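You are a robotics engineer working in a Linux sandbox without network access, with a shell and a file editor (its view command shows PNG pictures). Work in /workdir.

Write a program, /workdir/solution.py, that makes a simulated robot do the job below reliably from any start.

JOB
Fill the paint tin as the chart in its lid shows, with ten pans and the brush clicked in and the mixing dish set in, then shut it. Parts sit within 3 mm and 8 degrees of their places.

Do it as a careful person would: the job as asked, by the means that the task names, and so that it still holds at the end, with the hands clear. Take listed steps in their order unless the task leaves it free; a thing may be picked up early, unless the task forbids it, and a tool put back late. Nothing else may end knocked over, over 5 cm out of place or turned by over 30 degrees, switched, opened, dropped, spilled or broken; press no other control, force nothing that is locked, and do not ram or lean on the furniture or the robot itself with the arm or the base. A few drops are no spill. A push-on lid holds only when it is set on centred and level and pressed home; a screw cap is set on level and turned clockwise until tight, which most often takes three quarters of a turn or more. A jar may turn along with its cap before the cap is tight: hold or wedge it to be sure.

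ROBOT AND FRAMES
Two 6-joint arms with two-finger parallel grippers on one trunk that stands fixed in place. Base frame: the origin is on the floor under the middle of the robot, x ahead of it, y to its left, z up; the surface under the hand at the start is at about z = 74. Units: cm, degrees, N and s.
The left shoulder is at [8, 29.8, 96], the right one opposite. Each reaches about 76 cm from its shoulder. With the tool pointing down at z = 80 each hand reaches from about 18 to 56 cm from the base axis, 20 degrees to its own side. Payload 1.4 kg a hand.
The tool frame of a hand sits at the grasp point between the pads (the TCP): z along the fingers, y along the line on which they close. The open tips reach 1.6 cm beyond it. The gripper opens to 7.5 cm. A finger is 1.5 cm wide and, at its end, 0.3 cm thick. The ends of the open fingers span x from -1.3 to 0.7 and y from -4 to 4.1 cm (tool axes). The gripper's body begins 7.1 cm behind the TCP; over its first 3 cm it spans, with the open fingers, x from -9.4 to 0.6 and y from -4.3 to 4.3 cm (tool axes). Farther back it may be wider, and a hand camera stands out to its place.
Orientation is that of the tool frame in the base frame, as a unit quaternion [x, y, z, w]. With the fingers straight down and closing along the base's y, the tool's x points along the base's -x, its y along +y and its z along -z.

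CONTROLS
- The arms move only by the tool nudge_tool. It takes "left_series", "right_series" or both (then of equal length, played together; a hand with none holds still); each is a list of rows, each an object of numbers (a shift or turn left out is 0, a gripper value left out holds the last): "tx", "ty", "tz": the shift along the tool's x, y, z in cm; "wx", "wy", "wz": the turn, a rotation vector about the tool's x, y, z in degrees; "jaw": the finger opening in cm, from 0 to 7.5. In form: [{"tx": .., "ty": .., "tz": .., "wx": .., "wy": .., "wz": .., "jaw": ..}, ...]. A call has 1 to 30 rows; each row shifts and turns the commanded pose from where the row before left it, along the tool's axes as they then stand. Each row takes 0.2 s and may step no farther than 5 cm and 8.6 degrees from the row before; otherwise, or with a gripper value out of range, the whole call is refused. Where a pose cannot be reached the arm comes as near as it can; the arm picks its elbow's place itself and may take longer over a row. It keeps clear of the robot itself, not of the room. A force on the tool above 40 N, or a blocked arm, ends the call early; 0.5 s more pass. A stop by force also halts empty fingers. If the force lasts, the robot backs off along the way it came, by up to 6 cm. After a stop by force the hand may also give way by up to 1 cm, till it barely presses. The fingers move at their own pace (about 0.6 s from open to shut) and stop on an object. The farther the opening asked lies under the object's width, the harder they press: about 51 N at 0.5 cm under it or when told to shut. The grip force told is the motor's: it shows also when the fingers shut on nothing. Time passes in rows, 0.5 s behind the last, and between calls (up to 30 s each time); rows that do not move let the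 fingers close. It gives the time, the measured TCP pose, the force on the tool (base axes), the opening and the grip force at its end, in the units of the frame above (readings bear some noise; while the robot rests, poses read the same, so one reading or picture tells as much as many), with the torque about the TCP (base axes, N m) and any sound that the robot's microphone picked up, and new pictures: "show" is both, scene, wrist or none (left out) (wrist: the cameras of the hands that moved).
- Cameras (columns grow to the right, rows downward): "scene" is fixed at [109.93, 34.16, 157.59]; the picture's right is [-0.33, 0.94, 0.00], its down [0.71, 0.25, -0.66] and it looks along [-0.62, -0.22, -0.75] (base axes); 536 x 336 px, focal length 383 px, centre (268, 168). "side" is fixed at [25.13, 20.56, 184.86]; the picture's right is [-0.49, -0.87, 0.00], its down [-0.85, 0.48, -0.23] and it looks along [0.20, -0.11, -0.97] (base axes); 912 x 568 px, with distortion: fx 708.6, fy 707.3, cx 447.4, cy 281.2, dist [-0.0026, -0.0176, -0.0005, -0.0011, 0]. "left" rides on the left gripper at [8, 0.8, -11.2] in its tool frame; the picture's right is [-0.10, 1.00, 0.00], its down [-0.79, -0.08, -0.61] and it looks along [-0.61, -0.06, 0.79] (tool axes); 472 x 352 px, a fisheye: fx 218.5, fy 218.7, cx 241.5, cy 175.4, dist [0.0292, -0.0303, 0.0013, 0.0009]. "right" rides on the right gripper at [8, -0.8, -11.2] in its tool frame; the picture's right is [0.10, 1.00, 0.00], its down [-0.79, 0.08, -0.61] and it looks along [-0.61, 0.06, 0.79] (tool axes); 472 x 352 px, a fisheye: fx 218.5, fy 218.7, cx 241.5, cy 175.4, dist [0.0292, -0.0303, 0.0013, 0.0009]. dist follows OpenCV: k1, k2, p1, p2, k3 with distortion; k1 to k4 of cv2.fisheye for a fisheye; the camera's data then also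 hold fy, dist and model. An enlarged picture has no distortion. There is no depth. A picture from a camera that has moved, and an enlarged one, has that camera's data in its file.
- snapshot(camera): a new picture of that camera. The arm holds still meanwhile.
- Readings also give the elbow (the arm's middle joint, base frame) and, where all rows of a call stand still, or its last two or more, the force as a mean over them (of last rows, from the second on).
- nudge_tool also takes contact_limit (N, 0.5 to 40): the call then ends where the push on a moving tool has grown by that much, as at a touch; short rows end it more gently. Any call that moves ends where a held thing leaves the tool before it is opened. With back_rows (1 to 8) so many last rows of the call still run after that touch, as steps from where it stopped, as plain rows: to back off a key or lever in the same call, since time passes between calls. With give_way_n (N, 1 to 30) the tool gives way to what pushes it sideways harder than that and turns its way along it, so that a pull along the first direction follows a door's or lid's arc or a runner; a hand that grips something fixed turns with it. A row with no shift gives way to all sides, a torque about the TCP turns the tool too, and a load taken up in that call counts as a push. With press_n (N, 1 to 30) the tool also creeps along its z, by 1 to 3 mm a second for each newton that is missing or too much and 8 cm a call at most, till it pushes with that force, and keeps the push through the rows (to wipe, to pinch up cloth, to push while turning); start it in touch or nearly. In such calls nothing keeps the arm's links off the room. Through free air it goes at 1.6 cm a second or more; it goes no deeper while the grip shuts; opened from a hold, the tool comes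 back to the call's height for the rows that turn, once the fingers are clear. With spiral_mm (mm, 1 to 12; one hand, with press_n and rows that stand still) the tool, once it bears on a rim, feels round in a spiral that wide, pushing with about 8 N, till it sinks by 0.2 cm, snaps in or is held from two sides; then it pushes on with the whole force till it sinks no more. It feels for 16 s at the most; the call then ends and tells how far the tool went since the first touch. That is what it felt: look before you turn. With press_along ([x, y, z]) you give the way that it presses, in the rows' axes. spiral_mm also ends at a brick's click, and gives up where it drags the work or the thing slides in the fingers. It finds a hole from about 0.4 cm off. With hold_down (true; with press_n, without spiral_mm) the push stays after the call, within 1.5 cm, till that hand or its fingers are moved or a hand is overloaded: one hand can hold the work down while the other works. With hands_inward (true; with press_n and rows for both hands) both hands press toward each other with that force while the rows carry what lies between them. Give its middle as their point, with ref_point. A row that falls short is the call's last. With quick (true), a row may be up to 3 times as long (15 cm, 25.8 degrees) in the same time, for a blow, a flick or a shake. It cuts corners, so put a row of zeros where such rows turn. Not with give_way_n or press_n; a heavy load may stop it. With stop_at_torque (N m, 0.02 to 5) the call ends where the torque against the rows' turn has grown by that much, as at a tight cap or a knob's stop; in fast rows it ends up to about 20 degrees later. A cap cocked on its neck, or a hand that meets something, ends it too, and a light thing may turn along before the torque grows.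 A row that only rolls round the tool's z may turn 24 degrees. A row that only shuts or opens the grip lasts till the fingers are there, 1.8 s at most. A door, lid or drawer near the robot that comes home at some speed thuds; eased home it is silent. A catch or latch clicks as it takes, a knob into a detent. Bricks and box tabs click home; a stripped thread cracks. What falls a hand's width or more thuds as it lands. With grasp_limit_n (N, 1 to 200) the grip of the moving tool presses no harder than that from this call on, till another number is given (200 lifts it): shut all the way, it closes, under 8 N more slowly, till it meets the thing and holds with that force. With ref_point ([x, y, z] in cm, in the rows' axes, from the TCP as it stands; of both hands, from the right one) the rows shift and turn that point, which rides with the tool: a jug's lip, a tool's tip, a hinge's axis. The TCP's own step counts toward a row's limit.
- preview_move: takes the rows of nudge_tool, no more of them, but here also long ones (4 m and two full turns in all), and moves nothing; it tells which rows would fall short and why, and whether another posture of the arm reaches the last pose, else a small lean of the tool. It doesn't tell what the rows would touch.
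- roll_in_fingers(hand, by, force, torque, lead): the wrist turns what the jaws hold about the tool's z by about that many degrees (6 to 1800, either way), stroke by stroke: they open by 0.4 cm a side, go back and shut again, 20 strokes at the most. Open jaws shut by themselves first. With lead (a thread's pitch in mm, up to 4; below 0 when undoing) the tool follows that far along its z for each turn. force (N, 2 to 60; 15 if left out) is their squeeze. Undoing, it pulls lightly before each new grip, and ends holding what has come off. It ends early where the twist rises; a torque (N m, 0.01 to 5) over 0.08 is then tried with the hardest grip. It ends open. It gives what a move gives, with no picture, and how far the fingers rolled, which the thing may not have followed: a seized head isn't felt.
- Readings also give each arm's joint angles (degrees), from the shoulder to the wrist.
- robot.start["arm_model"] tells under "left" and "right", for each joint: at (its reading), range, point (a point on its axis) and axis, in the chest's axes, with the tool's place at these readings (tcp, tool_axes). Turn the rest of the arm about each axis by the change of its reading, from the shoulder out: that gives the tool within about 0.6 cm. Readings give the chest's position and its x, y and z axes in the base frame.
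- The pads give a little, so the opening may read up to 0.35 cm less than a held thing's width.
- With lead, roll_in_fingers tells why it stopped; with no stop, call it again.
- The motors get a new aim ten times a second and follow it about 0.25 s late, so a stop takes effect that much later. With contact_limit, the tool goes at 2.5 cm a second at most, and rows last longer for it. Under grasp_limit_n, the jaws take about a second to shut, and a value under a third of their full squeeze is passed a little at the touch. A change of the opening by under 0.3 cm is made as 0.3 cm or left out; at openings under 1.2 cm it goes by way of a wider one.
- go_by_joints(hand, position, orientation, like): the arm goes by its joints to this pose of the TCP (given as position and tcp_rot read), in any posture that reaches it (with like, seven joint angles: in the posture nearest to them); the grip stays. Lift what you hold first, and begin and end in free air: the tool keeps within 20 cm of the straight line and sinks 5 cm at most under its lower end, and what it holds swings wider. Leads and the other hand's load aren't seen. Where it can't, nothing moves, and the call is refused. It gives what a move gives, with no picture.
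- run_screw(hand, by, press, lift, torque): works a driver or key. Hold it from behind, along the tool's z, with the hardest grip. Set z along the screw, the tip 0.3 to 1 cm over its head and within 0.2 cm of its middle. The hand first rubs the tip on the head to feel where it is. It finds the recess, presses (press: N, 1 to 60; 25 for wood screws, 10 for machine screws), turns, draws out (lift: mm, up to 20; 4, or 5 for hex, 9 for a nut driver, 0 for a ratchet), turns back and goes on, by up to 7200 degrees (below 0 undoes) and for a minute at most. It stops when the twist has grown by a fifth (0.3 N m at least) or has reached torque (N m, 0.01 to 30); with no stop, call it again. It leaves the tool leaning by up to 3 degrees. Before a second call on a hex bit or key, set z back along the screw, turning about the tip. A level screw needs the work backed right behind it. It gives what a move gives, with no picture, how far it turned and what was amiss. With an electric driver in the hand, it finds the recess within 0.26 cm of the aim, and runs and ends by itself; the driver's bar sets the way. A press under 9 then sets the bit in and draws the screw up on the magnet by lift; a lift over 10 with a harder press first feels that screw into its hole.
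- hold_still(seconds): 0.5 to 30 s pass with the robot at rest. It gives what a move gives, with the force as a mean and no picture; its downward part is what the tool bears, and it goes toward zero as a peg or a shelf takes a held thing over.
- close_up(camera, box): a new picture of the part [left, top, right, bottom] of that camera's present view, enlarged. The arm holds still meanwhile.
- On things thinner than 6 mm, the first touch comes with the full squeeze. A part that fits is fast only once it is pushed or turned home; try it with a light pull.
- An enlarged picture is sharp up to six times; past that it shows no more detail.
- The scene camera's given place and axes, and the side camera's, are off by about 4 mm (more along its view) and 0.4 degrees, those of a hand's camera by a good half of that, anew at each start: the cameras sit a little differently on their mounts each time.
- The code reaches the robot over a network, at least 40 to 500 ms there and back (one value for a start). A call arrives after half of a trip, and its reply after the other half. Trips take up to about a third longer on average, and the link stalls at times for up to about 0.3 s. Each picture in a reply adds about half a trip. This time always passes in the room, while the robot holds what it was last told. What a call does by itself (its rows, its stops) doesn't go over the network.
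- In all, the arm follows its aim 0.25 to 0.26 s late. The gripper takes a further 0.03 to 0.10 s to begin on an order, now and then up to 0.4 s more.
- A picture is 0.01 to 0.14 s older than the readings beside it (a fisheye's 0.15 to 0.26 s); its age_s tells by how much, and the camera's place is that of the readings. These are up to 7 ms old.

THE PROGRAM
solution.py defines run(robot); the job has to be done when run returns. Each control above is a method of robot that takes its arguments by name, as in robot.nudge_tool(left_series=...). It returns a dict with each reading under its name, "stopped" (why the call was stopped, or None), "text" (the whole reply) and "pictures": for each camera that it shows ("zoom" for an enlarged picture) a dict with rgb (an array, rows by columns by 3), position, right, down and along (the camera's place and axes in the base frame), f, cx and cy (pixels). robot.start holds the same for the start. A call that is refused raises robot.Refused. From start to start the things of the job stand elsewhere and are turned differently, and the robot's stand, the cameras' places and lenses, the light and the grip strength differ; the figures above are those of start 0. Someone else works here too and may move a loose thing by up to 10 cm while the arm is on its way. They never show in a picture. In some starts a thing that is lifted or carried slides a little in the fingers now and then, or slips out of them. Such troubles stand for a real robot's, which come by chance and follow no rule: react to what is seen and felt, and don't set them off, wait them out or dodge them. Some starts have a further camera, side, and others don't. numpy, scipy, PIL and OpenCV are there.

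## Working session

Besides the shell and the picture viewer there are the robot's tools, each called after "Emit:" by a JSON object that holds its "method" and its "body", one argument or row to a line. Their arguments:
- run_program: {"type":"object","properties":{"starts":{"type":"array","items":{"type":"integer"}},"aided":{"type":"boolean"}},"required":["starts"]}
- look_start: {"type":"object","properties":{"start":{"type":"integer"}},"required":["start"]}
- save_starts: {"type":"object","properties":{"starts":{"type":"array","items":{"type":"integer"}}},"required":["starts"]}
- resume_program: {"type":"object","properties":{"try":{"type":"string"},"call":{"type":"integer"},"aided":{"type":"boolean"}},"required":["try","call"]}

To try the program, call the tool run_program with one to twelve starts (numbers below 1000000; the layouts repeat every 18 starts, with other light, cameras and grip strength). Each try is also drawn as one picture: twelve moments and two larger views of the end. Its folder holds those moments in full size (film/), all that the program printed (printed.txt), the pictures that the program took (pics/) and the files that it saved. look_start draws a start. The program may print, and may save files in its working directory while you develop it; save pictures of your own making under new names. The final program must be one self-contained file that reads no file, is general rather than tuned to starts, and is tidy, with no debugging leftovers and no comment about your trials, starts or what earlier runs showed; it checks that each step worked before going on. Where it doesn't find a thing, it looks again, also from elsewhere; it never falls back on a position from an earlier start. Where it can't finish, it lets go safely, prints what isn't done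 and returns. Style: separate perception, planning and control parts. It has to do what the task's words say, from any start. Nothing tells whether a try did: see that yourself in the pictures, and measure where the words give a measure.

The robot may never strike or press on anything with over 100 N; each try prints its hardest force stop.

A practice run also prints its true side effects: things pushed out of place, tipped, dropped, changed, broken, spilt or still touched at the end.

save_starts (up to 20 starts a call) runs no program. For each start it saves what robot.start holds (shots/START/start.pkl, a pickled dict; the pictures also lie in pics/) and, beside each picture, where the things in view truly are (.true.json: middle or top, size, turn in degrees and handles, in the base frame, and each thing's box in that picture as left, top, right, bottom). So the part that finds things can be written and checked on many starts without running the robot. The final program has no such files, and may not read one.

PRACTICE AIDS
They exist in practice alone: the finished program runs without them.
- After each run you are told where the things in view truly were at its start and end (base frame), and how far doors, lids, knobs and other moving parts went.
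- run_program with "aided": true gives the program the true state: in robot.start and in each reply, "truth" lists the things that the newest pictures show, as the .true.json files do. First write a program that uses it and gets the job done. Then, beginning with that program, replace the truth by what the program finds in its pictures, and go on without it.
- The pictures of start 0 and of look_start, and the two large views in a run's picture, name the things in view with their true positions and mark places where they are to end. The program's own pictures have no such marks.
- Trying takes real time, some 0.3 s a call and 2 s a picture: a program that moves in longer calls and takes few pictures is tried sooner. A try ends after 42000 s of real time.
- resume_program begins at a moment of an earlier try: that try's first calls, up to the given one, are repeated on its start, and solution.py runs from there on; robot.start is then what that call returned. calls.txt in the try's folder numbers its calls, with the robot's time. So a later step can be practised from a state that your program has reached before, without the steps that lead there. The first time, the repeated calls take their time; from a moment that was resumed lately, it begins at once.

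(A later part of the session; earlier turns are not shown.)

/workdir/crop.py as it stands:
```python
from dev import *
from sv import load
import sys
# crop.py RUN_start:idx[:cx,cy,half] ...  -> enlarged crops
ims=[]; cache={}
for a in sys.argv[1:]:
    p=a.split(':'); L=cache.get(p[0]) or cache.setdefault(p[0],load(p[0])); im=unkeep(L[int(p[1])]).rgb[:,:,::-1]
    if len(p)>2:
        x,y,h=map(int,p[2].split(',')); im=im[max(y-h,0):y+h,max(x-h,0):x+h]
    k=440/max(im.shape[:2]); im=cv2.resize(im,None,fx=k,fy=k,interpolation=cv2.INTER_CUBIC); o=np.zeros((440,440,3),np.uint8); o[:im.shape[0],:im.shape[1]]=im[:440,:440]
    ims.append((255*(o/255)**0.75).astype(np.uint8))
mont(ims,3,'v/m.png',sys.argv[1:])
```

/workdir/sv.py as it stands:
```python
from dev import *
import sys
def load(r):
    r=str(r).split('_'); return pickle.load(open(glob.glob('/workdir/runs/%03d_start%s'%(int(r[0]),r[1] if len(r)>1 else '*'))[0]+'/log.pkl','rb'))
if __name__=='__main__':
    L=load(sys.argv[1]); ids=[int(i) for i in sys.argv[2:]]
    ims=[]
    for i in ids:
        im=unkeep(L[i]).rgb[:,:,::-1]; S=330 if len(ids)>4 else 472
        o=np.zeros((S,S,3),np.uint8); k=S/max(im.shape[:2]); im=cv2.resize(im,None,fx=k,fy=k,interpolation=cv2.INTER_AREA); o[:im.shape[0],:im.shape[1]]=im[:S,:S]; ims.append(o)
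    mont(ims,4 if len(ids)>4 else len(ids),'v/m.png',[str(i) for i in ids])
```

```bash
cd /workdir && cat src/f_refit.py; cat src/c_shapes.py
```

```text
# =============================================================================
# Perception: measuring a known part anew, where it lies or in the fingers
# =============================================================================

FINE = (0.15, 0.1, 0.06, 0.04, 0.03)


def fit_part(view, part, spread, reaches):
    """The fit of a part's edges, starting from where the part is taken to be."""
    if part.name == "dish":
        return fit_dish(view, part.pose, spread, reaches)
    if part.name == "brush":
        return fit_brush(brush_sights(view), part.pose, spread, reaches)
    facing = part.name != "blank" and unit(apply(inverse(part.pose), view.position))[2] > 0.1
    return fit_edges([(view, pan_edges if facing else pan_outline)], part.pose, spread, reaches)


def fit_held_pan(view, part, spread, reaches):
    shade = view.in_channel(((view.rgb.min(axis=2) + 8.0) / 255) ** 0.65)
    return fit_edges([(view, near_paint_edges), (shade, far_rim_edges)], part.pose, spread, reaches)


def fit_paint(view, part, spread, reaches):
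    return fit_edges([(view, paint_edges)], part.pose, spread, reaches)


def refit_part(view, part, starts, spread, enough, fitter=fit_part):
    """The part as a view shows it, searched from a few starting poses; None if none fits."""
    best = None
    for start in starts:
        for reaches in (FINE, (0.5, 0.35, 0.25) + FINE):
            fit = fitter(view, part.at(part.pose @ start), spread, reaches)
            if fit.count > 25 and (best is None or fit.share > best.share):
                best = fit
        if best is not None and best.share > enough + 0.25:
            break
    return Part(part.name, best.pose, best.share) if best is not None and best.share > enough else None


def refit_lying(view, part):
    starts = [shift()] + [shift(*(0.6 * sign * axis)) for axis in np.eye(3) for sign in (-1, 1)]
    return refit_part(view, part, starts, [1, 1, 1, 2 if part.name == "brush" else 4, 4, 5], 0.47)


def refit_brush_at_height(view, part):
    """The brush, where touch has told its height; one picture alone tells that badly."""
    return refit_part(view, part, [shift()], [0.15, 0.4, 1e-3, 2.5, 1, 1.5], 0.6)


def refit_held_brush(view, part):
    """The brush at its known depth in the fingers, unless another depth fits clearly better."""
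    still = refit_brush_at_height(view, part)
    if still is not None and still.share > 0.85:
        return still
    others = [refit_brush_at_height(view, part.slid(view.position, rise)) for rise in (-0.9, -0.6, -0.3, 0.3, 0.6)]
    best = max(filter(None, others), key=lambda other: other.share, default=None)
    return best if still is None or best is not None and best.share > still.share + 0.1 else still


def refit_held(view, part, anew):
    """A held part; it may have slid along the pads or turned about the line on which they close.

    Pans and the brush are best known from before, so their pose stays for as long as it fits.
    """
    still = refit_held_brush(view, part) if part.name == "brush" else None
    if still is not None:
        return still
    if part.name in ("dish", "brush"):
        spread = [0.1, 0.8, 0.4, 8, 1.5, 1.5]
        starts = [shift(y=y) @ spin(x=pitch) for y, pitch in ((0, 0), (0, 8), (0, -8), (0.8, 0), (-0.8, 0))]
        return refit_part(view, part, starts, spread, 0.45)
    bare = view.uncovered()
    still = fit_edges([(bare, near_paint_edges)], part.pose, [1e-3, 0.2, 1e-3, 0.2, 1e-2, 0.5], (0.2, 0.15, 0.1, 0.08))
    if still.share > 0.8 and not anew:
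        return Part(part.name, still.pose, still.share)
    starts = [shift(), shift(z=-0.3), spin(y=15), spin(y=-15), shift(x=0.4), shift(x=-0.4), shift(z=-0.6)]
    return refit_part(bare, part, starts, [0.4, 0.1, 0.4, 1, 12, 1], 0.68, fit_held_pan)


def refit_seated(view, part):
    """A part in the tin, taken to lie at about its seat's height."""
    starts = [shift(x, y) for x, y in ((0, 0), (0.4, 0), (-0.4, 0), (0, 0.4), (0, -0.4))]
    if part.name in ("dish", "brush"):
        return refit_part(view, part, starts, [0.5, 0.5, 0.02, 2, 2, 4], 0.4)
    found = refit_part(view, part, starts, [0.5, 0.5, 0.02, 2, 8, 4], 0.5, fit_paint)
    return found if found is not None and paint_name(view, found.pose) == part.name else None


def fit_fingers(view, tool, jaw):
    """Where the fingers are in a hand camera's picture, as a pose of the tool."""
    sights = [(view.uncovered(), lambda eye, _: finger_edges(jaw, eye))]
    starts = [shift()] + [shift(x, y) for x in (-0.4, 0.0, 0.4) for y in (-0.35, 0.0, 0.35)]
    return max((fit_edges(sights, tool @ start, [0.3, 0.3, 0.3, 0.01, 0.01, 0.01], (0.35, 0.25) + FINE[:-1])
                for start in starts), key=lambda fit: fit.share)
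# =============================================================================
# Perception: the shapes of the tin, the parts and the fingers
# =============================================================================

# Tin frame: origin under the middle of its base, x toward the dish, y toward the lid.
TIN_HALF = np.array([8.9, 5.9])
TIN_FLOOR, TIN_RIM, CHART_Z = 0.3, 1.3, 0.475
LID_Y, LID_FLOOR, LID_TOP, FLAT_LID = 11.81, 0.73, 2.6, 0.3
LABEL_HALF = np.array([6.25, 3.75])
CELLS = [(-6.8 + 2.2 * i, y) for y in (2.7, -2.7) for i in range(5)]
DISH_SEAT = shift(5.8, 0, TIN_FLOOR + 0.55)
BRUSH_SEAT = shift(-2.45, 0, TIN_FLOOR + 0.6) @ spin(z=-90)
HINGE = shift(0, 5.9, TIN_RIM)

# Part frames: origin in the middle, y along the length, z up when seated.
PAN_HALF = np.array([0.95, 1.5, 0.5])
PAINT_HALF = np.array([0.85, 1.4])
DISH_HALF = np.array([1.5, 4.2, 0.55])
BRUSH_HALF = np.array([0.45, 5.2, 0.45])
ALONG = np.array([0.0, 1.0, 0.0])

TIP_Z = 1.6
TABLE_Z = 74.0
LYING_Z = TABLE_Z + 1.2


def lid_frame(raised):
    """Carries the flat-open lid, in the tin's frame, to where it is when raised by an angle."""
    return HINGE @ spin(x=raised) @ inverse(HINGE)


def chart_edges():
    edges = Edges()
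    for x, y in CELLS:
        for a, b, out in rectangle_sides([x - 0.01, LID_Y + y, CHART_Z], 0.902, 1.695, 0.25):
            edges.add(a, b, out, 5 if out[0] else 3)
    return edges


CHART_EDGES = chart_edges()


def tray_edges(eye, centre, half_x, half_y, free_slope):
    """The border of a tray's white floor, where the tray's own wall does not hide it."""
    edges = Edges()
    for a, b, out in rectangle_sides(centre, half_x, half_y, 0.8):
        slope = (eye - a) @ out / max(eye[2] - a[2], 1e-3)
        edges.add(a, b, -out, 30 if out[0] else 44, float(slope < free_slope))
    return edges


def tin_edges(eye, extra):
    """The open tin; extra holds how far the lid is raised."""
    lid = lid_frame(extra[0])
    lid_eye = apply(inverse(lid), eye)
    chart = CHART_EDGES + tray_edges(lid_eye, [0, LID_Y, CHART_Z], 8.32, 5.313, 0.25)
    return tray_edges(eye, [0, 0, TIN_FLOOR], 8.595, 5.586, 0.05) + chart.placed(lid)


def label_edges(eye, extra):
    """Both borders of the gold line round the label on the shut lid; extra holds half its width."""
    edges = Edges()
    for side in (-1, 1):
        for a, b, out in rectangle_sides([0, 0, LID_TOP], *(LABEL_HALF + extra[0] * side), 0.6):
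            edges.add(a, b, -side * out, 12 if out[0] else 20)
    return edges


def block_edges(eye, half, taper, radii, density):
    """The outline of a white block against darker surroundings.

    The block narrows downward by taper a side; radii round its bottom, upright and top edges.
    """
    def corner(signs):
        inset = taper * (signs[2] < 0)
        return np.array(signs) * (half - [inset, inset, 0])

    def normal(axis, sign):
        return unit(np.eye(3)[axis] * sign - UP * (taper / half[2] / 2 if axis < 2 else 0))

    edges = Edges()
    for axis in range(3):
        a, b = (axis + 1) % 3, (axis + 2) % 3
        for sign_a, sign_b in itertools.product((-1, 1), repeat=2):
            signs = np.ones(3)
            signs[a], signs[b] = sign_a, sign_b
            start, end = corner(signs - 2 * np.eye(3)[axis]), corner(signs)
            middle, faces = (start + end) / 2, (normal(a, sign_a), normal(b, sign_b))
            if ((eye - middle) @ faces[0] > 0) == ((eye - middle) @ faces[1] > 0):
                continue
            run = (end - start) / 2 - 0.25 * unit(end - start)
            out = unit(np.cross(middle - eye, run))
            out *= np.sign(out @ middle)
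            middle += radii[1 if axis == 2 else 1 + int(signs[2])] * (out - faces[0] - faces[1])
            edges.add(middle - run, middle + run, -out, max(3, round(density * half[axis])))
    return edges


def top_edges(eye, half, count):
    """Where a block's bright top meets the darker sides that face the eye."""
    edges = Edges()
    for a, b, out in rectangle_sides([0, 0, half[2]], half[0] - 0.01, half[1] - 0.01, 0.25):
        if eye[2] > half[2] and (eye - a) @ out > 1.0:
            edges.add(a, b, -out, count, 0.5)
    return edges


def paint_edges(eye, extra=(), far_side=True):
    """The border of a pan's paint against the bright rim."""
    edges = Edges()
    for a, b, out in rectangle_sides([0, 0, PAN_HALF[2]], *PAINT_HALF, 0.2):
        beyond = (eye - a) @ out
        if eye[2] > PAN_HALF[2] and (far_side or beyond > -5.0):
            offset = 0.019 * out if beyond > 0 else 0.004 * out + 0.008 * UP
            edges.add(a + offset, b + offset, out, 18 if out[0] else 12)
    return edges


def pan_outline(eye, extra=()):
    return block_edges(eye, PAN_HALF, 0.034, (0.1, 0.15, 0.02), 10)


def pan_edges(eye, extra=()):
    return pan_outline(eye) + paint_edges(eye) + top_edges(eye, PAN_HALF, 10)


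def near_paint_edges(eye, extra=()):
    return paint_edges(eye, far_side=False)


def far_rim_edges(eye, extra=()):
    """The far rim of a held pan: it lies in the fingers' shade and is darker than what is behind it."""
    edges = Edges()
    out = np.array([-np.sign(eye[0]), 0.0, 0.0])
    middle = out * (PAN_HALF[0] - 0.025) + UP * PAN_HALF[2]
    edges.add(middle - [0, 1.1, 0], middle + [0, 1.1, 0], out, 22)
    return edges


def well_edges():
    """The borders of the dish's three wells."""
    edges = Edges()
    for y, angle in itertools.product((-2.705, 0.0, 2.705), range(0, 360, 15)):
        out, run = turn([0, 0, angle]).T[:2]
        middle = np.array([0.0, y, DISH_HALF[2]]) + 1.136 * out
        edges.add(middle - run, middle + run, out, 1)
    return edges


WELL_EDGES = well_edges()


def dish_edges(eye, extra=()):
    """The border of the dish's top."""
    outline = block_edges(eye, DISH_HALF, 0.03, (0.1, 0.15, 0.15), 8)
    return outline.only(outline.points[:, 2] > 0.4) + top_edges(eye, DISH_HALF + [0.025, 0.025, -0.01], 16)


def brush_edges(eye, profile, count):
    """The outline of a stretch of the brush; profile lists (place along it, radius) pairs."""
    edges = Edges()
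    across = np.cross(ALONG, unit(eye * [1, 0, 1]))
    for (y0, r0), (y1, r1) in zip(profile, profile[1:]):
        for side in (-across, across):
            start, end = ALONG * y0 + r0 * side, ALONG * y1 + r1 * side
            trim = 0.12 * unit(end - start)
            edges.add(start + trim, end - trim, -side, max(2, round(count * (y1 - y0))))
    return edges


def ring_edges(eye, place, radius, inward, nearness=0.96):
    """A stretch of the ring round the brush at a place along it; nearness is 1 on the eye's side."""
    edges = Edges()
    toward = unit(eye * [1, 0, 1])
    middle, run = ALONG * place + nearness * radius * toward, 0.5 * radius * np.cross(ALONG, toward)
    edges.add(middle - run, middle + run, inward * ALONG, 6, 2.0)
    return edges


def handle_edges(eye, extra):
    """The brush's handle; extra holds how much thicker than they are handle and ferrule seem."""
    profile = np.array([(-5.2, 0.28), (-4.7, 0.44), (1.85, 0.44)]) + [0, extra[0]]
    return brush_edges(eye, profile, 5) + ring_edges(eye, -5.2, 0.26, 1, np.interp(eye[1], (-13, -7), (-0.7, 0.96)))


def ferrule_edges(eye, extra):
    profile = np.array([(1.85, 0.44), (3.45, 0.3)]) + [0, extra[1]]
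    return brush_edges(eye, profile, 5)


def ferrule_ends(eye, extra):
    return ring_edges(eye, 1.85, 0.44, 1) + ring_edges(eye, 3.45, 0.3, -1)


def hair_edges(eye, extra):
    return brush_edges(eye, [(4.0, 0.335), (5.1, 0.045)], 7)


def finger_edges(jaw, eye):
    """The outline of the two fingertips in the tool's frame."""
    edges = Edges()
    for side in (-1, 1):
        def outer(up):
            return [0.6, side * (jaw / 2 + 0.271 + 0.178 * up), TIP_Z - up]

        def inner(x, up):
            return [x, side * (jaw / 2 + 0.015 + 0.016 * up), TIP_Z - up]

        edges.add(outer(0.3), outer(1.8), [0, side, 0], 12)
        edges.add([0.6, side * (jaw / 2 + 0.03), 1.467], [0.6, side * (jaw / 2 + 0.1), 1.467], UP, 2, 3)
        if jaw / 2 - side * eye[1] > 0.6:
            edges.add(inner(-1.002, 0.3), inner(-2.943, 3.0), [0, -side, 0], 14)
            edges.add(inner(0.4, 0.0), inner(-0.55, 0.0), [0, -side, 0], 5)
    return edges


def finger_section(side, jaw, up):
    """The corners of a finger's cross-section, so far above its tip, in the tool's frame."""
    thickness = 0.28 + 0.18 * min(up, 2.8) + 0.55 * max(up - 2.8, 0.0)
    return [[x, side * (jaw / 2 + y), TIP_Z - up]
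            for x in (0.62, -0.75 - 0.75 * up) for y in (0.0, thickness)]


def box_corners(half):
    return np.array(list(itertools.product((-1, 1), repeat=3))) * half


def cover_solid(view, corners, margin):
    """Mark in a view the pixels that a convex solid hides, with a margin in cm."""
    pairs = np.array(list(itertools.combinations(corners, 2)))
    points = np.concatenate([pairs[:, 0] * t + pairs[:, 1] * (1 - t) for t in np.linspace(0, 1, 5)])
    hull = cv2.convexHull(np.clip(view.project(points), -4000, 4000).astype(np.int32))
    width = margin * view.scale_at(view.position + 12.0 * view.pose[:3, 2])
    cv2.fillConvexPoly(view.cover, hull, 1)
    cv2.polylines(view.cover, [hull], True, 1, max(1, int(2 * width)))


def cover_box(view, low, high):
    """Mark in a view the pixels that a large box hides, which stands square in the base frame."""
    rays = view.rays(np.stack(np.meshgrid(*(np.linspace(0, n - 1, 80) for n in view.size)), -1))
    reaches = (np.array([low, high])[:, None, None] - view.position) / (rays + 1e-9)
    hit = reaches.max(0).min(-1) > np.maximum(reaches.min(0).max(-1), 0.0)
    view.cover |= cv2.resize(hit.astype(np.uint8), view.cover.shape[::-1])


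def cover_hand(view, tool, jaw, margin):
    """Mark in a hand camera's view what the hand itself hides."""
    for side in (-1, 1):
        for low, high in ((0.0, 2.8), (2.8, 8.7)):
            corners = finger_section(side, jaw, low) + finger_section(side, jaw, high)
            cover_solid(view, apply(tool, corners), margin)
    cover_solid(view, apply(tool @ shift(-4.4, 0, -8.5), box_corners([5.2, 5.6, 1.5])), margin)
```

```bash
cd /workdir && python3 sv.py 51_38 179 181 185 189 191 193 225 220
```

```text
(no output)
```

View /workdir/v/m.png

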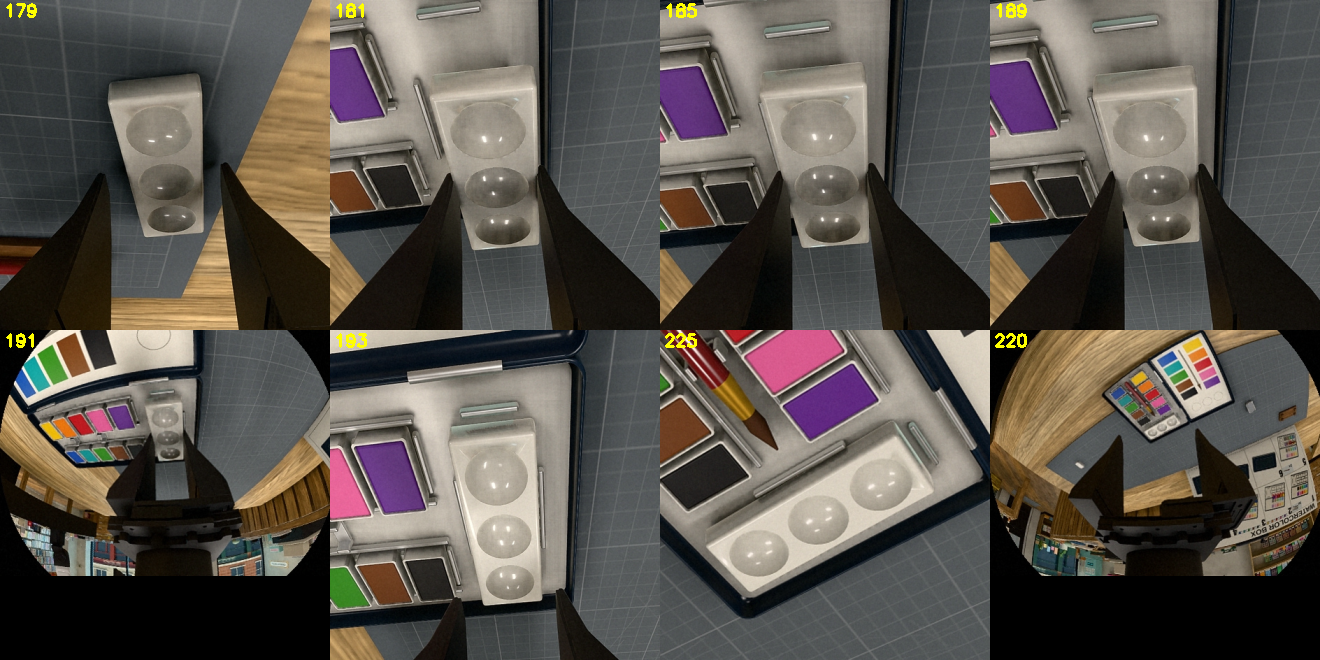

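```bash
cd /workdir
cat > solution.py <<'E'
def run(robot):
    print(robot.start["text"])
    r = robot.nudge_tool(right_series=[{}])
    print(r["text"])
E
```

```text
(no output)
```

Emit:
{"method": "resume_program", "body": {
  "try": "051_start42",
  "call": 478,
  "aided": true
}}

```text
start 42: the program ran to its end; ended at 793 s after 1 calls; force stops 0; side effects: wc brown is still touched; picture: runs/052_start42/film.png
truly, at the start (base frame, cm): paint tin middle [41.7, 12.4, 75.4], turned 14.0 degrees; mixing dish middle [48.9, 41.6, 75.3], turned 166.0 degrees; yellow paint pan middle [54.5, 19.4, 75.3], turned 2.0 degrees; orange paint pan middle [65.3, -13.6, 75.3], turned 83.0 degrees; red paint pan middle [41.2, 37.5, 75.3], turned -143.0 degrees; pink paint pan middle [40.3, -11.6, 75.0], turned 88.0 degrees; purple paint pan middle [58.5, 45.0, 75.3], turned 22.0 degrees; blue paint pan middle [45.1, -16.8, 75.3], turned 72.0 degrees; teal paint pan middle [61.0, -4.9, 75.3], turned -119.0 degrees; green paint pan middle [58.8, 21.8, 75.3], turned 62.0 degrees; brown paint pan middle [61.0, -30.0, 75.3], turned -21.0 degrees; black paint pan middle [58.0, 32.9, 75.3], turned -164.0 degrees; pocket brush middle [64.2, 40.2, 75.8], turned -90.0 degrees; paint tin lid middle [38.9, 23.9, 75.4], turned to 180.0 degrees (shut 0.0, open 180.0); grey work mat middle [56.0, 5.0, 74.4], turned -90.0 degrees; white paint pan middle [48.6, -24.8, 75.3], turned -91.0 degrees
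truly, at the end (base frame, cm): paint tin middle [41.8, 12.3, 75.4], turned 14.0 degrees; mixing dish middle [48.9, 41.6, 75.3], turned 166.0 degrees; yellow paint pan middle [34.5, 13.2, 75.7], turned 14.0 degrees; orange paint pan middle [36.7, 13.7, 75.7], turned 14.0 degrees; red paint pan middle [38.8, 14.3, 75.7], turned -166.0 degrees; pink paint pan middle [40.9, 14.8, 75.7], turned 14.0 degrees; purple paint pan middle [43.1, 15.4, 75.7], turned 14.0 degrees; blue paint pan middle [35.8, 8.0, 75.7], turned 14.0 degrees; teal paint pan middle [38.0, 8.5, 75.7], turned -166.0 degrees; green paint pan middle [40.1, 9.0, 75.7], turned -166.0 degrees; brown paint pan middle [42.3, 9.6, 75.8], turned 14.0 degrees; black paint pan middle [58.0, 32.9, 75.3], turned -164.0 degrees; pocket brush middle [64.2, 40.2, 75.8], turned -90.0 degrees; paint tin lid middle [38.9, 23.7, 75.4], turned to 180.0 degrees (shut 0.0, open 180.0); grey work mat middle [56.0, 5.0, 74.4], turned -90.0 degrees; grey paint pan middle [56.1, 28.3, 75.3], turned -80.0 degrees
truly, parts that move: paint tin lid turns from 0 (shut) to 180 (open) degrees: 180 at the start, 180 to 180 on the way, 180 at the end
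clock: 791.1
left_position: [25.17, 44.93, 99.87]
left_tcp_rot: [-0.329, 0.944, -0.001, 0.002]
left_contact_force: [1.6, 0.9, 1.1]
left_moment: [0.01, -0.03, 0.03]
left_grip_width: 3.5
left_gripper_force: 0.0
left_joint angles: [-38.1, 3.1, 0.0, 97.1, 79.5, 89.8, 0.3]
left_elbow: [8.71, 32.1, 122.41]
right_position: [41.37, 8.88, 76.47]
right_tcp_rot: [-0.122, 0.979, -0.009, 0.165]
right_contact_force: [-2.7, -2.7, 27.4]
right_moment: [0.31, 0.0, 0.04]
right_grip_width: 2.88
right_gripper_force: 57.4
right_joint angles: [49.3, 65.2, 0.0, 52.9, 48.2, 103.4, 33.5]
right_elbow: [22.91, -10.3, 107.08]
right joints allow a turn about the tool's z of: [80.0, -160.0]
chest position: [-0.04, -0.03, 96.0]
chest axes: [[1.0, 0.0, 0.0004], [0.0, 1.0, 0.0001], [-0.0004, -0.0001, 1.0]]
clock: 792.6
left_position: [25.19, 44.95, 99.85]
left_tcp_rot: [-0.33, 0.944, -0.001, 0.003]
left_contact_force: [0.3, -0.5, 0.5]
left_mean force: [-0.16, 0.02, -0.34]
left_moment: [0.0, 0.02, -0.02]
left_grip_width: 3.5
left_gripper_force: 0.1
left_joint angles: [-38.1, 3.1, 0.0, 97.1, 79.5, 89.8, 0.3]
left_elbow: [8.71, 32.1, 122.41]
right_position: [41.79, 9.33, 77.52]
right_tcp_rot: [-0.119, 0.977, -0.001, 0.175]
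right_contact_force: [0.0, 0.6, 3.7]
right_mean force: [0.62, 1.22, 3.95]
right_moment: [0.04, -0.02, 0.01]
right_grip_width: 2.88
right_gripper_force: 57.1
right_joint angles: [49.3, 64.5, 0.0, 52.2, 48.3, 103.5, 33.6]
right_elbow: [22.79, -10.4, 107.39]
right joints allow a turn about the tool's z of: [80.0, -150.0]
chest position: [-0.01, -0.02, 96.0]
chest axes: [[1.0, 0.0, 0.0001], [0.0, 1.0, 0.0], [-0.0001, 0.0, 1.0]]
```

```bash
cd /workdir; cat > solution.py <<'E'
import numpy as np
from scipy.spatial.transform import Rotation as R
def run(robot):
    r = robot.nudge_tool(right_series=[{}])
    def show(tag, r): print(tag, r["right_position"], r["right_contact_force"], r["stopped"], [l for l in r["text"].splitlines() if not l.startswith(("left_","right_","chest","clock","right joints"))])
    show('reset', r)
    rot = R.from_quat(r["right_tcp_rot"]).as_matrix()
    d = rot.T @ np.array([0, 0, -1.0])
    for k in range(1, 19):
        r = robot.nudge_tool(right_series=[dict(tx=d[0], ty=d[1], tz=d[2]), {}])
        show(k, r)
E
```

```text
(no output)
```

Emit:
{"method": "resume_program", "body": {
  "try": "051_start42",
  "call": 478,
  "aided": true
}}

```text
start 42: the program ran to its end; ended at 815 s after 19 calls; force stops 0; side effects: wc tin is still touched; wc brown is still touched; picture: runs/053_start42/film.png
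truly, at the start (base frame, cm): paint tin middle [41.7, 12.4, 75.4], turned 14.0 degrees; mixing dish middle [48.9, 41.6, 75.3], turned 166.0 degrees; yellow paint pan middle [54.5, 19.4, 75.3], turned 2.0 degrees; orange paint pan middle [65.3, -13.6, 75.3], turned 83.0 degrees; red paint pan middle [41.2, 37.5, 75.3], turned -143.0 degrees; pink paint pan middle [40.3, -11.6, 75.0], turned 88.0 degrees; purple paint pan middle [58.5, 45.0, 75.3], turned 22.0 degrees; blue paint pan middle [45.1, -16.8, 75.3], turned 72.0 degrees; teal paint pan middle [61.0, -4.9, 75.3], turned -119.0 degrees; green paint pan middle [58.8, 21.8, 75.3], turned 62.0 degrees; brown paint pan middle [61.0, -30.0, 75.3], turned -21.0 degrees; black paint pan middle [58.0, 32.9, 75.3], turned -164.0 degrees; pocket brush middle [64.2, 40.2, 75.8], turned -90.0 degrees; paint tin lid middle [38.9, 23.9, 75.4], turned to 180.0 degrees (shut 0.0, open 180.0); grey work mat middle [56.0, 5.0, 74.4], turned -90.0 degrees; white paint pan middle [48.6, -24.8, 75.3], turned -91.0 degrees
truly, at the end (base frame, cm): paint tin middle [42.0, 12.5, 75.4], turned 15.0 degrees; mixing dish middle [48.9, 41.6, 75.3], turned 166.0 degrees; yellow paint pan middle [34.8, 13.3, 75.7], turned 15.0 degrees; orange paint pan middle [36.9, 13.9, 75.7], turned 15.0 degrees; red paint pan middle [39.0, 14.5, 75.7], turned -165.0 degrees; pink paint pan middle [41.1, 15.0, 75.7], turned 15.0 degrees; purple paint pan middle [43.3, 15.6, 75.7], turned 15.0 degrees; blue paint pan middle [36.2, 8.1, 75.7], turned 15.0 degrees; teal paint pan middle [38.3, 8.7, 75.7], turned -165.0 degrees; green paint pan middle [40.4, 9.2, 75.7], turned -165.0 degrees; brown paint pan middle [42.6, 9.9, 75.8], turned 15.0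 degrees; black paint pan middle [58.0, 32.9, 75.3], turned -164.0 degrees; pocket brush middle [64.2, 40.2, 75.8], turned -90.0 degrees; paint tin lid middle [39.0, 23.9, 75.4], turned to 180.0 degrees (shut 0.0, open 180.0); grey work mat middle [56.0, 5.0, 74.4], turned -90.0 degrees; grey paint pan middle [56.1, 28.3, 75.3], turned -80.0 degrees
truly, parts that move: paint tin lid turns from 0 (shut) to 180 (open) degrees: 180 at the start, 180 to 180 on the way, 180 at the end
reset [41.79, 9.33, 77.52] [0.0, 0.6, 3.7] None []
1 [41.79, 9.33, 77.48] [2.3, 4.8, 5.1] None []
2 [41.83, 9.3, 77.35] [2.7, 4.2, 10.4] None []
3 [41.8, 9.34, 77.3] [1.5, 2.4, 12.9] None []
4 [41.83, 9.32, 77.24] [0.1, 0.9, 14.9] None []
5 [41.85, 9.33, 77.19] [-2.8, -2.4, 17.2] None []
6 [41.85, 9.38, 77.15] [-5.9, -6.8, 20.1] None []
7 [41.85, 9.42, 77.1] [-9.7, -10.2, 24.0] None []
8 [41.89, 9.43, 77.03] [-10.6, -10.6, 28.3] None []
9 [41.91, 9.48, 76.97] [-11.2, -10.9, 29.5] None []
10 [41.99, 9.51, 77.41] [0.1, 0.5, 3.9] stopped in row 2 (right hand): the arm was blocked (hand on something outside); the commanded pose is now the measured one ['stops so far: 1', 'stopped in row 2 (right hand): the arm was blocked (hand on something outside); the commanded pose is now the measured one']
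11 [41.97, 9.52, 77.42] [-1.0, -1.3, 5.7] None ['stops so far: 1']
12 [41.95, 9.53, 77.36] [0.5, 1.2, 9.4] None ['stops so far: 1']
13 [42.0, 9.51, 77.28] [0.0, -0.1, 12.3] None ['stops so far: 1']
14 [42.03, 9.5, 77.23] [-1.2, -0.2, 14.6] None ['stops so far: 1']
15 [42.05, 9.51, 77.18] [-3.0, -3.4, 18.3] None ['stops so far: 1']
16 [42.07, 9.52, 77.12] [-4.2, -4.0, 20.6] None ['stops so far: 1']
17 [42.09, 9.55, 77.07] [-8.3, -8.1, 23.4] None ['stops so far: 1']
18 [42.09, 9.54, 77.02] [-9.5, -8.3, 26.1] None ['stops so far: 1']
```

```bash
cd /workdir; python3 crop.py 51_39:251 51_39:252 51_39:261 51_40:255 51_40:256 51_40:254; grep -n "def find_shut_tin" -A32 src/d_find.py
```

```text
81:def find_shut_tin(view, guess):
82-    """The fit of the shut tin, by the gold line on its lid, near the guess; or None."""
83-    cell, span = 0.2, 12.0
84-    scale = view.scale_at(apply(guess, [0, 0, LID_TOP]))
85-    red, _, blue = np.moveaxis(view.rgb.astype(np.float32), 2, 0)
86-    size = int(0.4 * scale + 4) | 1
87-    thin = cv2.morphologyEx((red - blue) / (red + blue + 60), cv2.MORPH_TOPHAT, np.ones((size, size)))
88-    lines = copy.copy(view)
89-    lines.rgb = cv2.GaussianBlur(np.clip(thin, 0.05, 0.2) - 0.05, (0, 0), 0.15 * scale)
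90-    x, y = np.meshgrid(*(np.arange(-half - 1.4, half + 1.41, cell) for half in LABEL_HALF))
91-    beyond = np.maximum(np.abs(x) - LABEL_HALF[0], np.abs(y) - LABEL_HALF[1])
92-    template = (np.exp(-(beyond / 0.35) ** 2) - 0.4 * np.exp(-(beyond / 0.9) ** 2)).astype(np.float32)
93-    found = []
94-    for height, angle in itertools.product((0.0, -1.3, 1.3), range(-40, 41, 4)):
95-        tin = levelled(guess) @ shift(z=height) @ spin(z=angle)
96-        ranges = [(-half - 1.4 - span, half + 1.41 + span) for half in LABEL_HALF]
97-        image, seen = lines.plan_view(tin @ shift(z=LID_TOP), *ranges, cell)
98-        _, score, _, spot = cv2.minMaxLoc(cv2.matchTemplate(image * seen, template, cv2.TM_CCORR))
99-        found.append((score, tin @ shift(*(np.array(spot) * cell - span))))
100-    sights = [(view.in_channel((thin - 0.02) / 0.4), label_edges)]
101-    fits = [fit_edges(sights, tin, [2, 2, 2, 1.5, 1.5, 6, 0.03], (0.6, 0.45, 0.3, 0.2, 0.15, 0.12), [2.0 / scale])
102-            for _, tin in sorted(found, key=lambda pair: -pair[0])[:3]]
103-    return max((fit for fit in fits if fit.share > 0.75 and fit.count > 75), key=lambda fit: fit.count, default=None)
```

View /workdir/v/m.png

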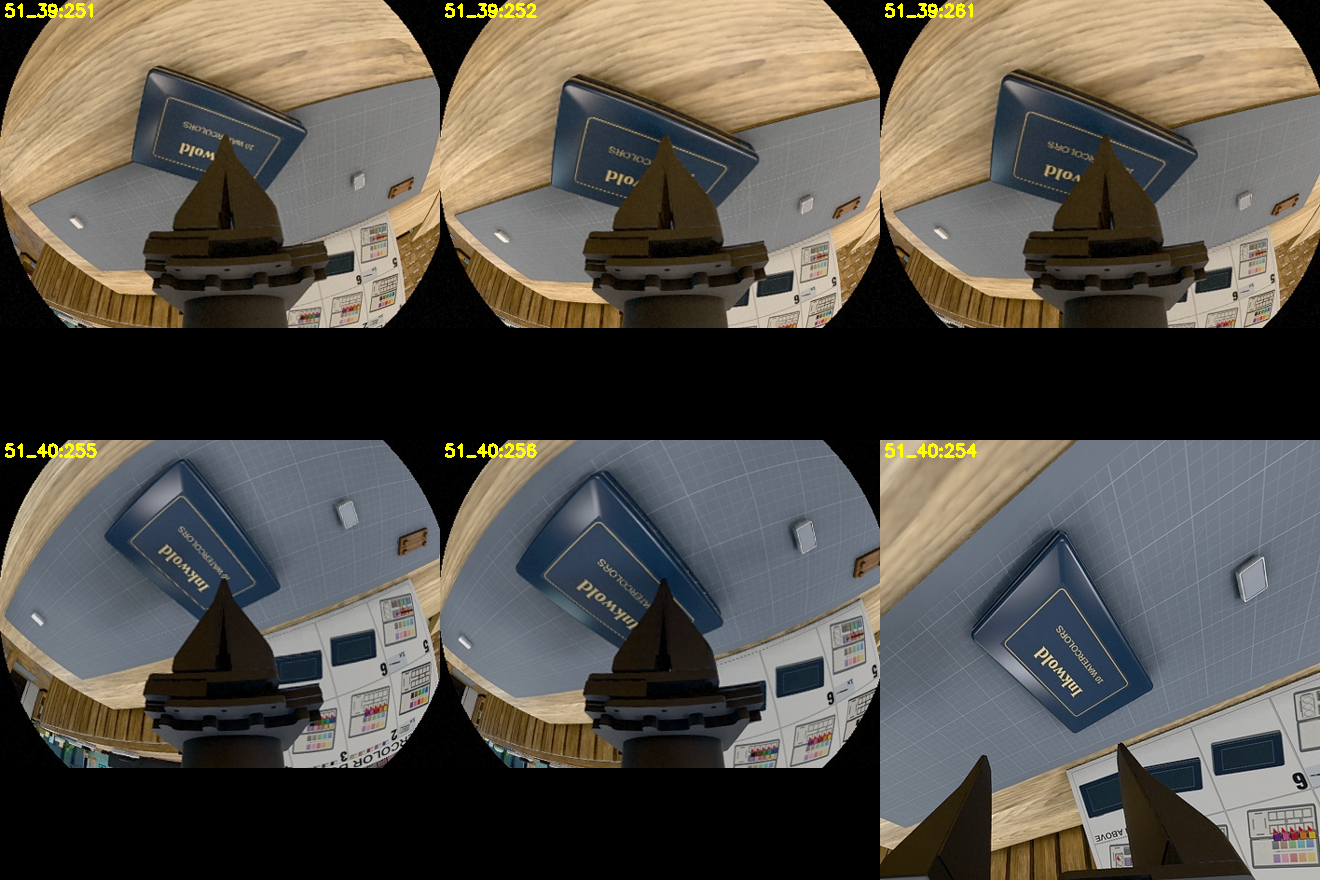

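```bash
cd /workdir && cat src/j_lid.py; cat src/g_scene.py
```

```text
# =============================================================================
# Planning: how to swing the lid over, and how to press with the fingertips
# =============================================================================

SIDE_WALL, FAR_WALL = 8.75, 17.55
SWING_COST = 9.0


class Swing:
    """A way to stand the lid up by a wall. Over the last degrees the wall may pivot in the fingers."""

    def __init__(self, hold, tilt, pivot, end):
        self.pivot = pivot
        self.angles = np.linspace(0, end, 21)
        tilts = tilt + np.maximum(self.angles - (end - pivot), 0.0)
        self.firm = int(np.sum(tilts == tilt))
        self.pinches = hold @ np.array([grasp_tool(t, 0, 0.3, 0.0) for t in tilts])
        self.poses = np.array([lid_frame(angle) for angle in self.angles]) @ self.pinches
        self.cost = (tilt / 35) ** 2 + (pivot / 10) ** 2 + 2.0 * (pivot > 0) + (1 + pivot / 10) * ((100 - end) / 6) ** 2


@functools.cache
def all_swings():
    swings = []
    for end in (90, 100):
        for x, y in itertools.product((-SIDE_WALL, SIDE_WALL), (11.0, 13.5)):
            swings += [Swing(shift(x, y, LID_FLOOR) @ spin(z=-90), tilt, pivot, end)
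                       for tilt in (5, 15, 25, 35, 45) for pivot in range(0, 81 - tilt, 10)]
            swings += [Swing(shift(x, y, LID_FLOOR) @ spin(z=90), tilt, 0, end) for tilt in range(-35, 6, 10)]
        swings += [Swing(shift(x, FAR_WALL, LID_FLOOR) @ spin(z=yaw), tilt, 0, end)
                   for x in (-4.5, 0.0, 4.5) for yaw in (0, 180) for tilt in range(-25, 46, 10)]
    return [swing for swing in swings if carried(swing.poses, HAND_POINTS)[..., 2].min() > 2.0]


def plan_swing(kins, scene):
    """The cost of the best way to stand the lid up, the arm's index and the swing."""
    swings = all_swings()
    tools = scene.tin @ np.array([swing.poses for swing in swings])
    costs = np.array([kin.strain(tools).max(-1) + pose_cost(kin, tools[:, 0])
                      + (np.abs(np.diff(kin.solve(tools), axis=1)).max((1, 2)) / 12) ** 4 for kin in kins])
    costs += (beyond_fence(scene.fence, tools).max(-1) / 2.0) ** 2
    costs += [swing.cost + 6.0 * scene.misses["pivot"] * (swing.pivot > 0) for swing in swings]
    corners = carried(scene.tin @ lid_frame(15.0), np.array([[x, FAR_WALL, 0.0] for x in (-SIDE_WALL, 0.0, SIDE_WALL)]))
    costs += 3.0 * max(2.5 - kins[0].off_plate(corners).min(), 0.0) ** 2
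    for failed in scene.failures:
        near = np.linalg.norm(tools[:, 0, :3, 3] - failed[:3, 3], axis=1) < 2.0
        costs += near * np.maximum(4.0 - 6.0 * unlikeness(failed, tools[:, 0]), 0.0)
    index, best = np.unravel_index(np.argmin(costs), costs.shape)
    return costs[index, best], index, swings[best]


def push_path(x):
    """Where the fingertips go, in the tin's frame, to push the standing lid over from behind."""
    arc = [apply(lid_frame(angle), [x, 15.0, -0.35]) for angle in range(90, 173, 9)]
    return np.array([[x, y, z] for y, z in ((10.0, 16.5), (14.0, 15.0), (14.0, 10.4), (11.0, 10.4))] + arc)


def plan_poke(kins, scene, paths):
    """The arm's index and the tool's poses that best lead the shut fingertips along one of the paths.

    A path lists points in the tin's frame; so are the poses given.
    """
    yaws, tilts = np.array(list(itertools.product(range(0, 360, 15), range(-24, 43, 6)))).T
    holds = np.array([spin(z=yaw) @ grasp_tool(tilt, 0, 0.0, 0.0) for yaw, tilt in zip(yaws, tilts)])
    poses = np.array([[shift(*point) for point in path] for path in paths])[:, None] @ holds[:, None]
    tools = scene.tin @ poses
    costs = np.array([(kin.strain(tools) + (kin.solve(tools)[..., 5] / 70) ** 2).mean(-1) for kin in kins])
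    costs += (beyond_fence(scene.fence, tools).max(-1) / 2.0) ** 2 + (tilts / 14) ** 2
    index, path, hold = np.unravel_index(np.argmin(costs), costs.shape)
    return index, poses[path, hold]


def footprint(tin):
    """Points all over the open tin."""
    return apply(tin @ shift(y=TIN_HALF[1]), face_points(TIN_HALF[0], 2 * TIN_HALF[1], 0.0))


def crowding(scene, tin):
    """A cost for what lies in the way of the tin, if it is drawn to this pose."""
    points = np.concatenate([footprint(m) for m in line_between(scene.tin, tin, 1.5)])
    things = [(part.position, 2.2 + part.half[1]) for part in scene.loose if part.name != "blank"]
    things += [] if scene.rest is None else [(scene.rest, 6.5)]
    cost = sum(max(room - np.linalg.norm((points - place)[:, :2], axis=1).min(), 0.0) for place, room in things)
    before, after = (scene.fence[1] - footprint(m) @ scene.fence[0] for m in (scene.tin, tin))
    cost += max(after.max() - max(before.max(), 42.0), 0.0) + max(min(before.min(), 2.0) - after.min(), 0.0)
    return 12.0 * cost


def plan_drag(kins, scene, judge):
    """How to draw the tin to where judge(scene) gives a lower cost; None if there is no such way.

    Gives the arm's index, the tool's pose on a wall in the tin's frame, and the tin's new pose.
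    """
    holds = [shift(x, y, z) @ spin(z=yaw) for x in (-4.5, 4.5) for yaw in (0, 180)
             for y, z in ((-5.75, 0.55), (FAR_WALL, LID_FLOOR))]
    holds += [shift(x, 12.0, LID_FLOOR) @ spin(z=yaw) for x in (-SIDE_WALL, SIDE_WALL) for yaw in (-90, 90)]
    pinches = np.array([hold @ grasp_tool(tilt, 0, 0.3, 0.0) for hold in holds for tilt in TILTS])
    effort = np.tile(np.square(TILTS) / 600.0, len(holds)) + 2.0 * (pinches[:, 1, 3] > 5.9)
    middle = pose(position=apply(scene.tin, [0, 5.9, 0]))
    best, plan = judge(scene), None
    for x, y, yaw in itertools.product((0, -4.5, 4.5, -9, 9), (0, -4.5, 4.5, -9, 9), (0, -28, 28, -56, 56)):
        goal = shift(x, y) @ middle @ spin(z=yaw) @ inverse(middle) @ scene.tin
        tools = np.array([scene.tin] + line_between(scene.tin, goal, 5.0, 20.0))[:, None] @ pinches
        costs = np.array([pose_cost(kin, tools, scene.fence).max(0) for kin in kins]) + effort
        cost = costs.min() + crowding(scene, goal) + (x * x + y * y) / 10.0 + yaw * yaw / 300.0
        if cost < best:
            cost += judge(scene.with_tin(goal))
            index, pinch = np.unravel_index(np.argmin(costs), costs.shape)
            if cost < best and (x or y or yaw):
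                best, plan = cost, (index, pinches[pinch], goal)
    return plan
# =============================================================================
# Perception: what is known of the table
# =============================================================================


class Scene:
    """The tin, the loose parts and the parts already in the tin, as last seen."""

    def __init__(self):
        self.tin, self.raised, self.chart = None, 0.0, None
        self.loose, self.seated = [], set()
        self.fence, self.rest = None, None
        self.failures, self.lost_at = [], {}
        self.searches, self.misses = collections.Counter(), collections.Counter()

    @property
    def seats(self):
        """Each part's pose in the tin, in the order of the leaflet: two rows, dish, brush."""
        seats = {}
        for row in (range(5), range(5, 10)):
            for i in sorted(row, key=lambda i: length(apply(self.tin, [*CELLS[i], 0])[:2])):
                seats[self.chart[i]] = shift(*CELLS[i], TIN_FLOOR + PAN_HALF[2])
        return {**seats, "dish": DISH_SEAT, "brush": BRUSH_SEAT}

    def with_tin(self, tin):
        other = copy.copy(self)
        other.tin = tin
        return other

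    def get(self, name):
        return max((part for part in self.loose if part.name == name), key=lambda part: part.share, default=None)

    def stand_in(self, name, within=np.inf):
        """The toppled pan, its paint not in sight, that is most likely the one of this name; or None.

        With within, it has to lie so near to where that pan was lost.
        """
        def away(part):
            return part.apart(self.lost_at[name]) if name in self.lost_at else 100.0

        blanks = [part for part in self.loose if part.name == "blank" and name in self.chart and away(part) < within
                  and part.position @ self.fence[0] < self.fence[1] + 5.0]
        return max(blanks, key=lambda part: part.share + 0.5 * (abs(part.pose[2, 2]) < 0.6) - away(part) / 20.0,
                   default=None)

    def missing(self):
        return [name for name in self.seats if name not in self.seated and self.get(name) is None]

    def forget(self, part):
        self.loose = [other for other in self.loose if other.name != part.name or other.apart(part.position) > 3.0]

    def seat(self, name):
        self.seated.add(name)
        self.loose = [part for part in self.loose if part.name != name or not self.on_tin(part.position, 1.0)]

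    def in_seat(self, part):
        return part.name in self.seats and part.apart((self.tin @ self.seats[part.name])[:3, 3]) < 0.6

    def on_tin(self, place, margin):
        x, y, _ = apply(inverse(self.tin), place)
        return abs(x) < TIN_HALF[0] + margin and abs(y - TIN_HALF[1]) < 2 * TIN_HALF[1] + margin

    def absorb(self, parts, tin_too=False):
        """Take in newly seen parts; those on the tin only if asked."""
        for part in parts:
            if self.on_tin(part.position, 0.0) and not (tin_too and self.is_stray(part)):
                continue
            if part.name == "blank" and any(other.name != "blank" and other.distance(part.position) < 1.5
                                            for other in self.loose):
                continue
            self.loose = [other for other in self.loose if other.apart(part.position) >
                          (5.0 if other.name == part.name != "blank" else 1.5 + (other.name == "blank"))]
            self.loose.append(part)

    def is_stray(self, part):
        """Whether what is seen on the tin is a loose part, and neither a seated one nor a patch of the chart."""
        if (part.name in (*self.seated, "blank")
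                or any(part.apart(other.position) < 0.8 for other in self.seated_parts())):
            return False
        if apply(inverse(self.tin), part.position)[1] < TIN_HALF[1]:
            return True
        on_patch = any(name == part.name and part.apart(apply(self.tin, [x, LID_Y + y, CHART_Z])) < 1.0
                       for (x, y), name in zip(CELLS, self.chart))
        return part.share > (0.9 if on_patch else 0.75)

    def seated_parts(self):
        return [Part(name, self.tin @ seat) for name, seat in self.seats.items() if name in self.seated]

    def obstacles(self, part):
        """Boxes that the fingers have to keep clear of when they take a part."""
        boxes = [other for other in self.loose if other.name != "blank" and other.apart(part.position) > 1.0]
        for middle in (0.0, LID_Y):
            for a, b, _ in rectangle_sides([0, middle, TIN_RIM / 2], *(TIN_HALF - 0.15), 0.0):
                half = np.abs(b - a) / 2 + [0.15, 0.15, TIN_RIM / 2]
                boxes.append(Part("wall", self.tin @ pose(position=(a + b) / 2), half=half))
        return [box for box in boxes + self.seated_parts() if box.distance(part.position) < 8.0]

    def set_fence(self):
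        """Take the strip in which the parts lie as known ground; the leaflet stands beyond it."""
        points = np.concatenate([part.corners for part in self.loose if part.name in self.seats])[:, :2]
        middle, (a, b), angle = cv2.minAreaRect(points.astype(np.float32))
        normal = turn([0, 0, angle + 90 * (a > b)])[:, 0]
        normal *= np.sign(normal[:2] @ middle)
        self.fence = normal, float(np.max(points @ normal[:2])) + 1.5
```

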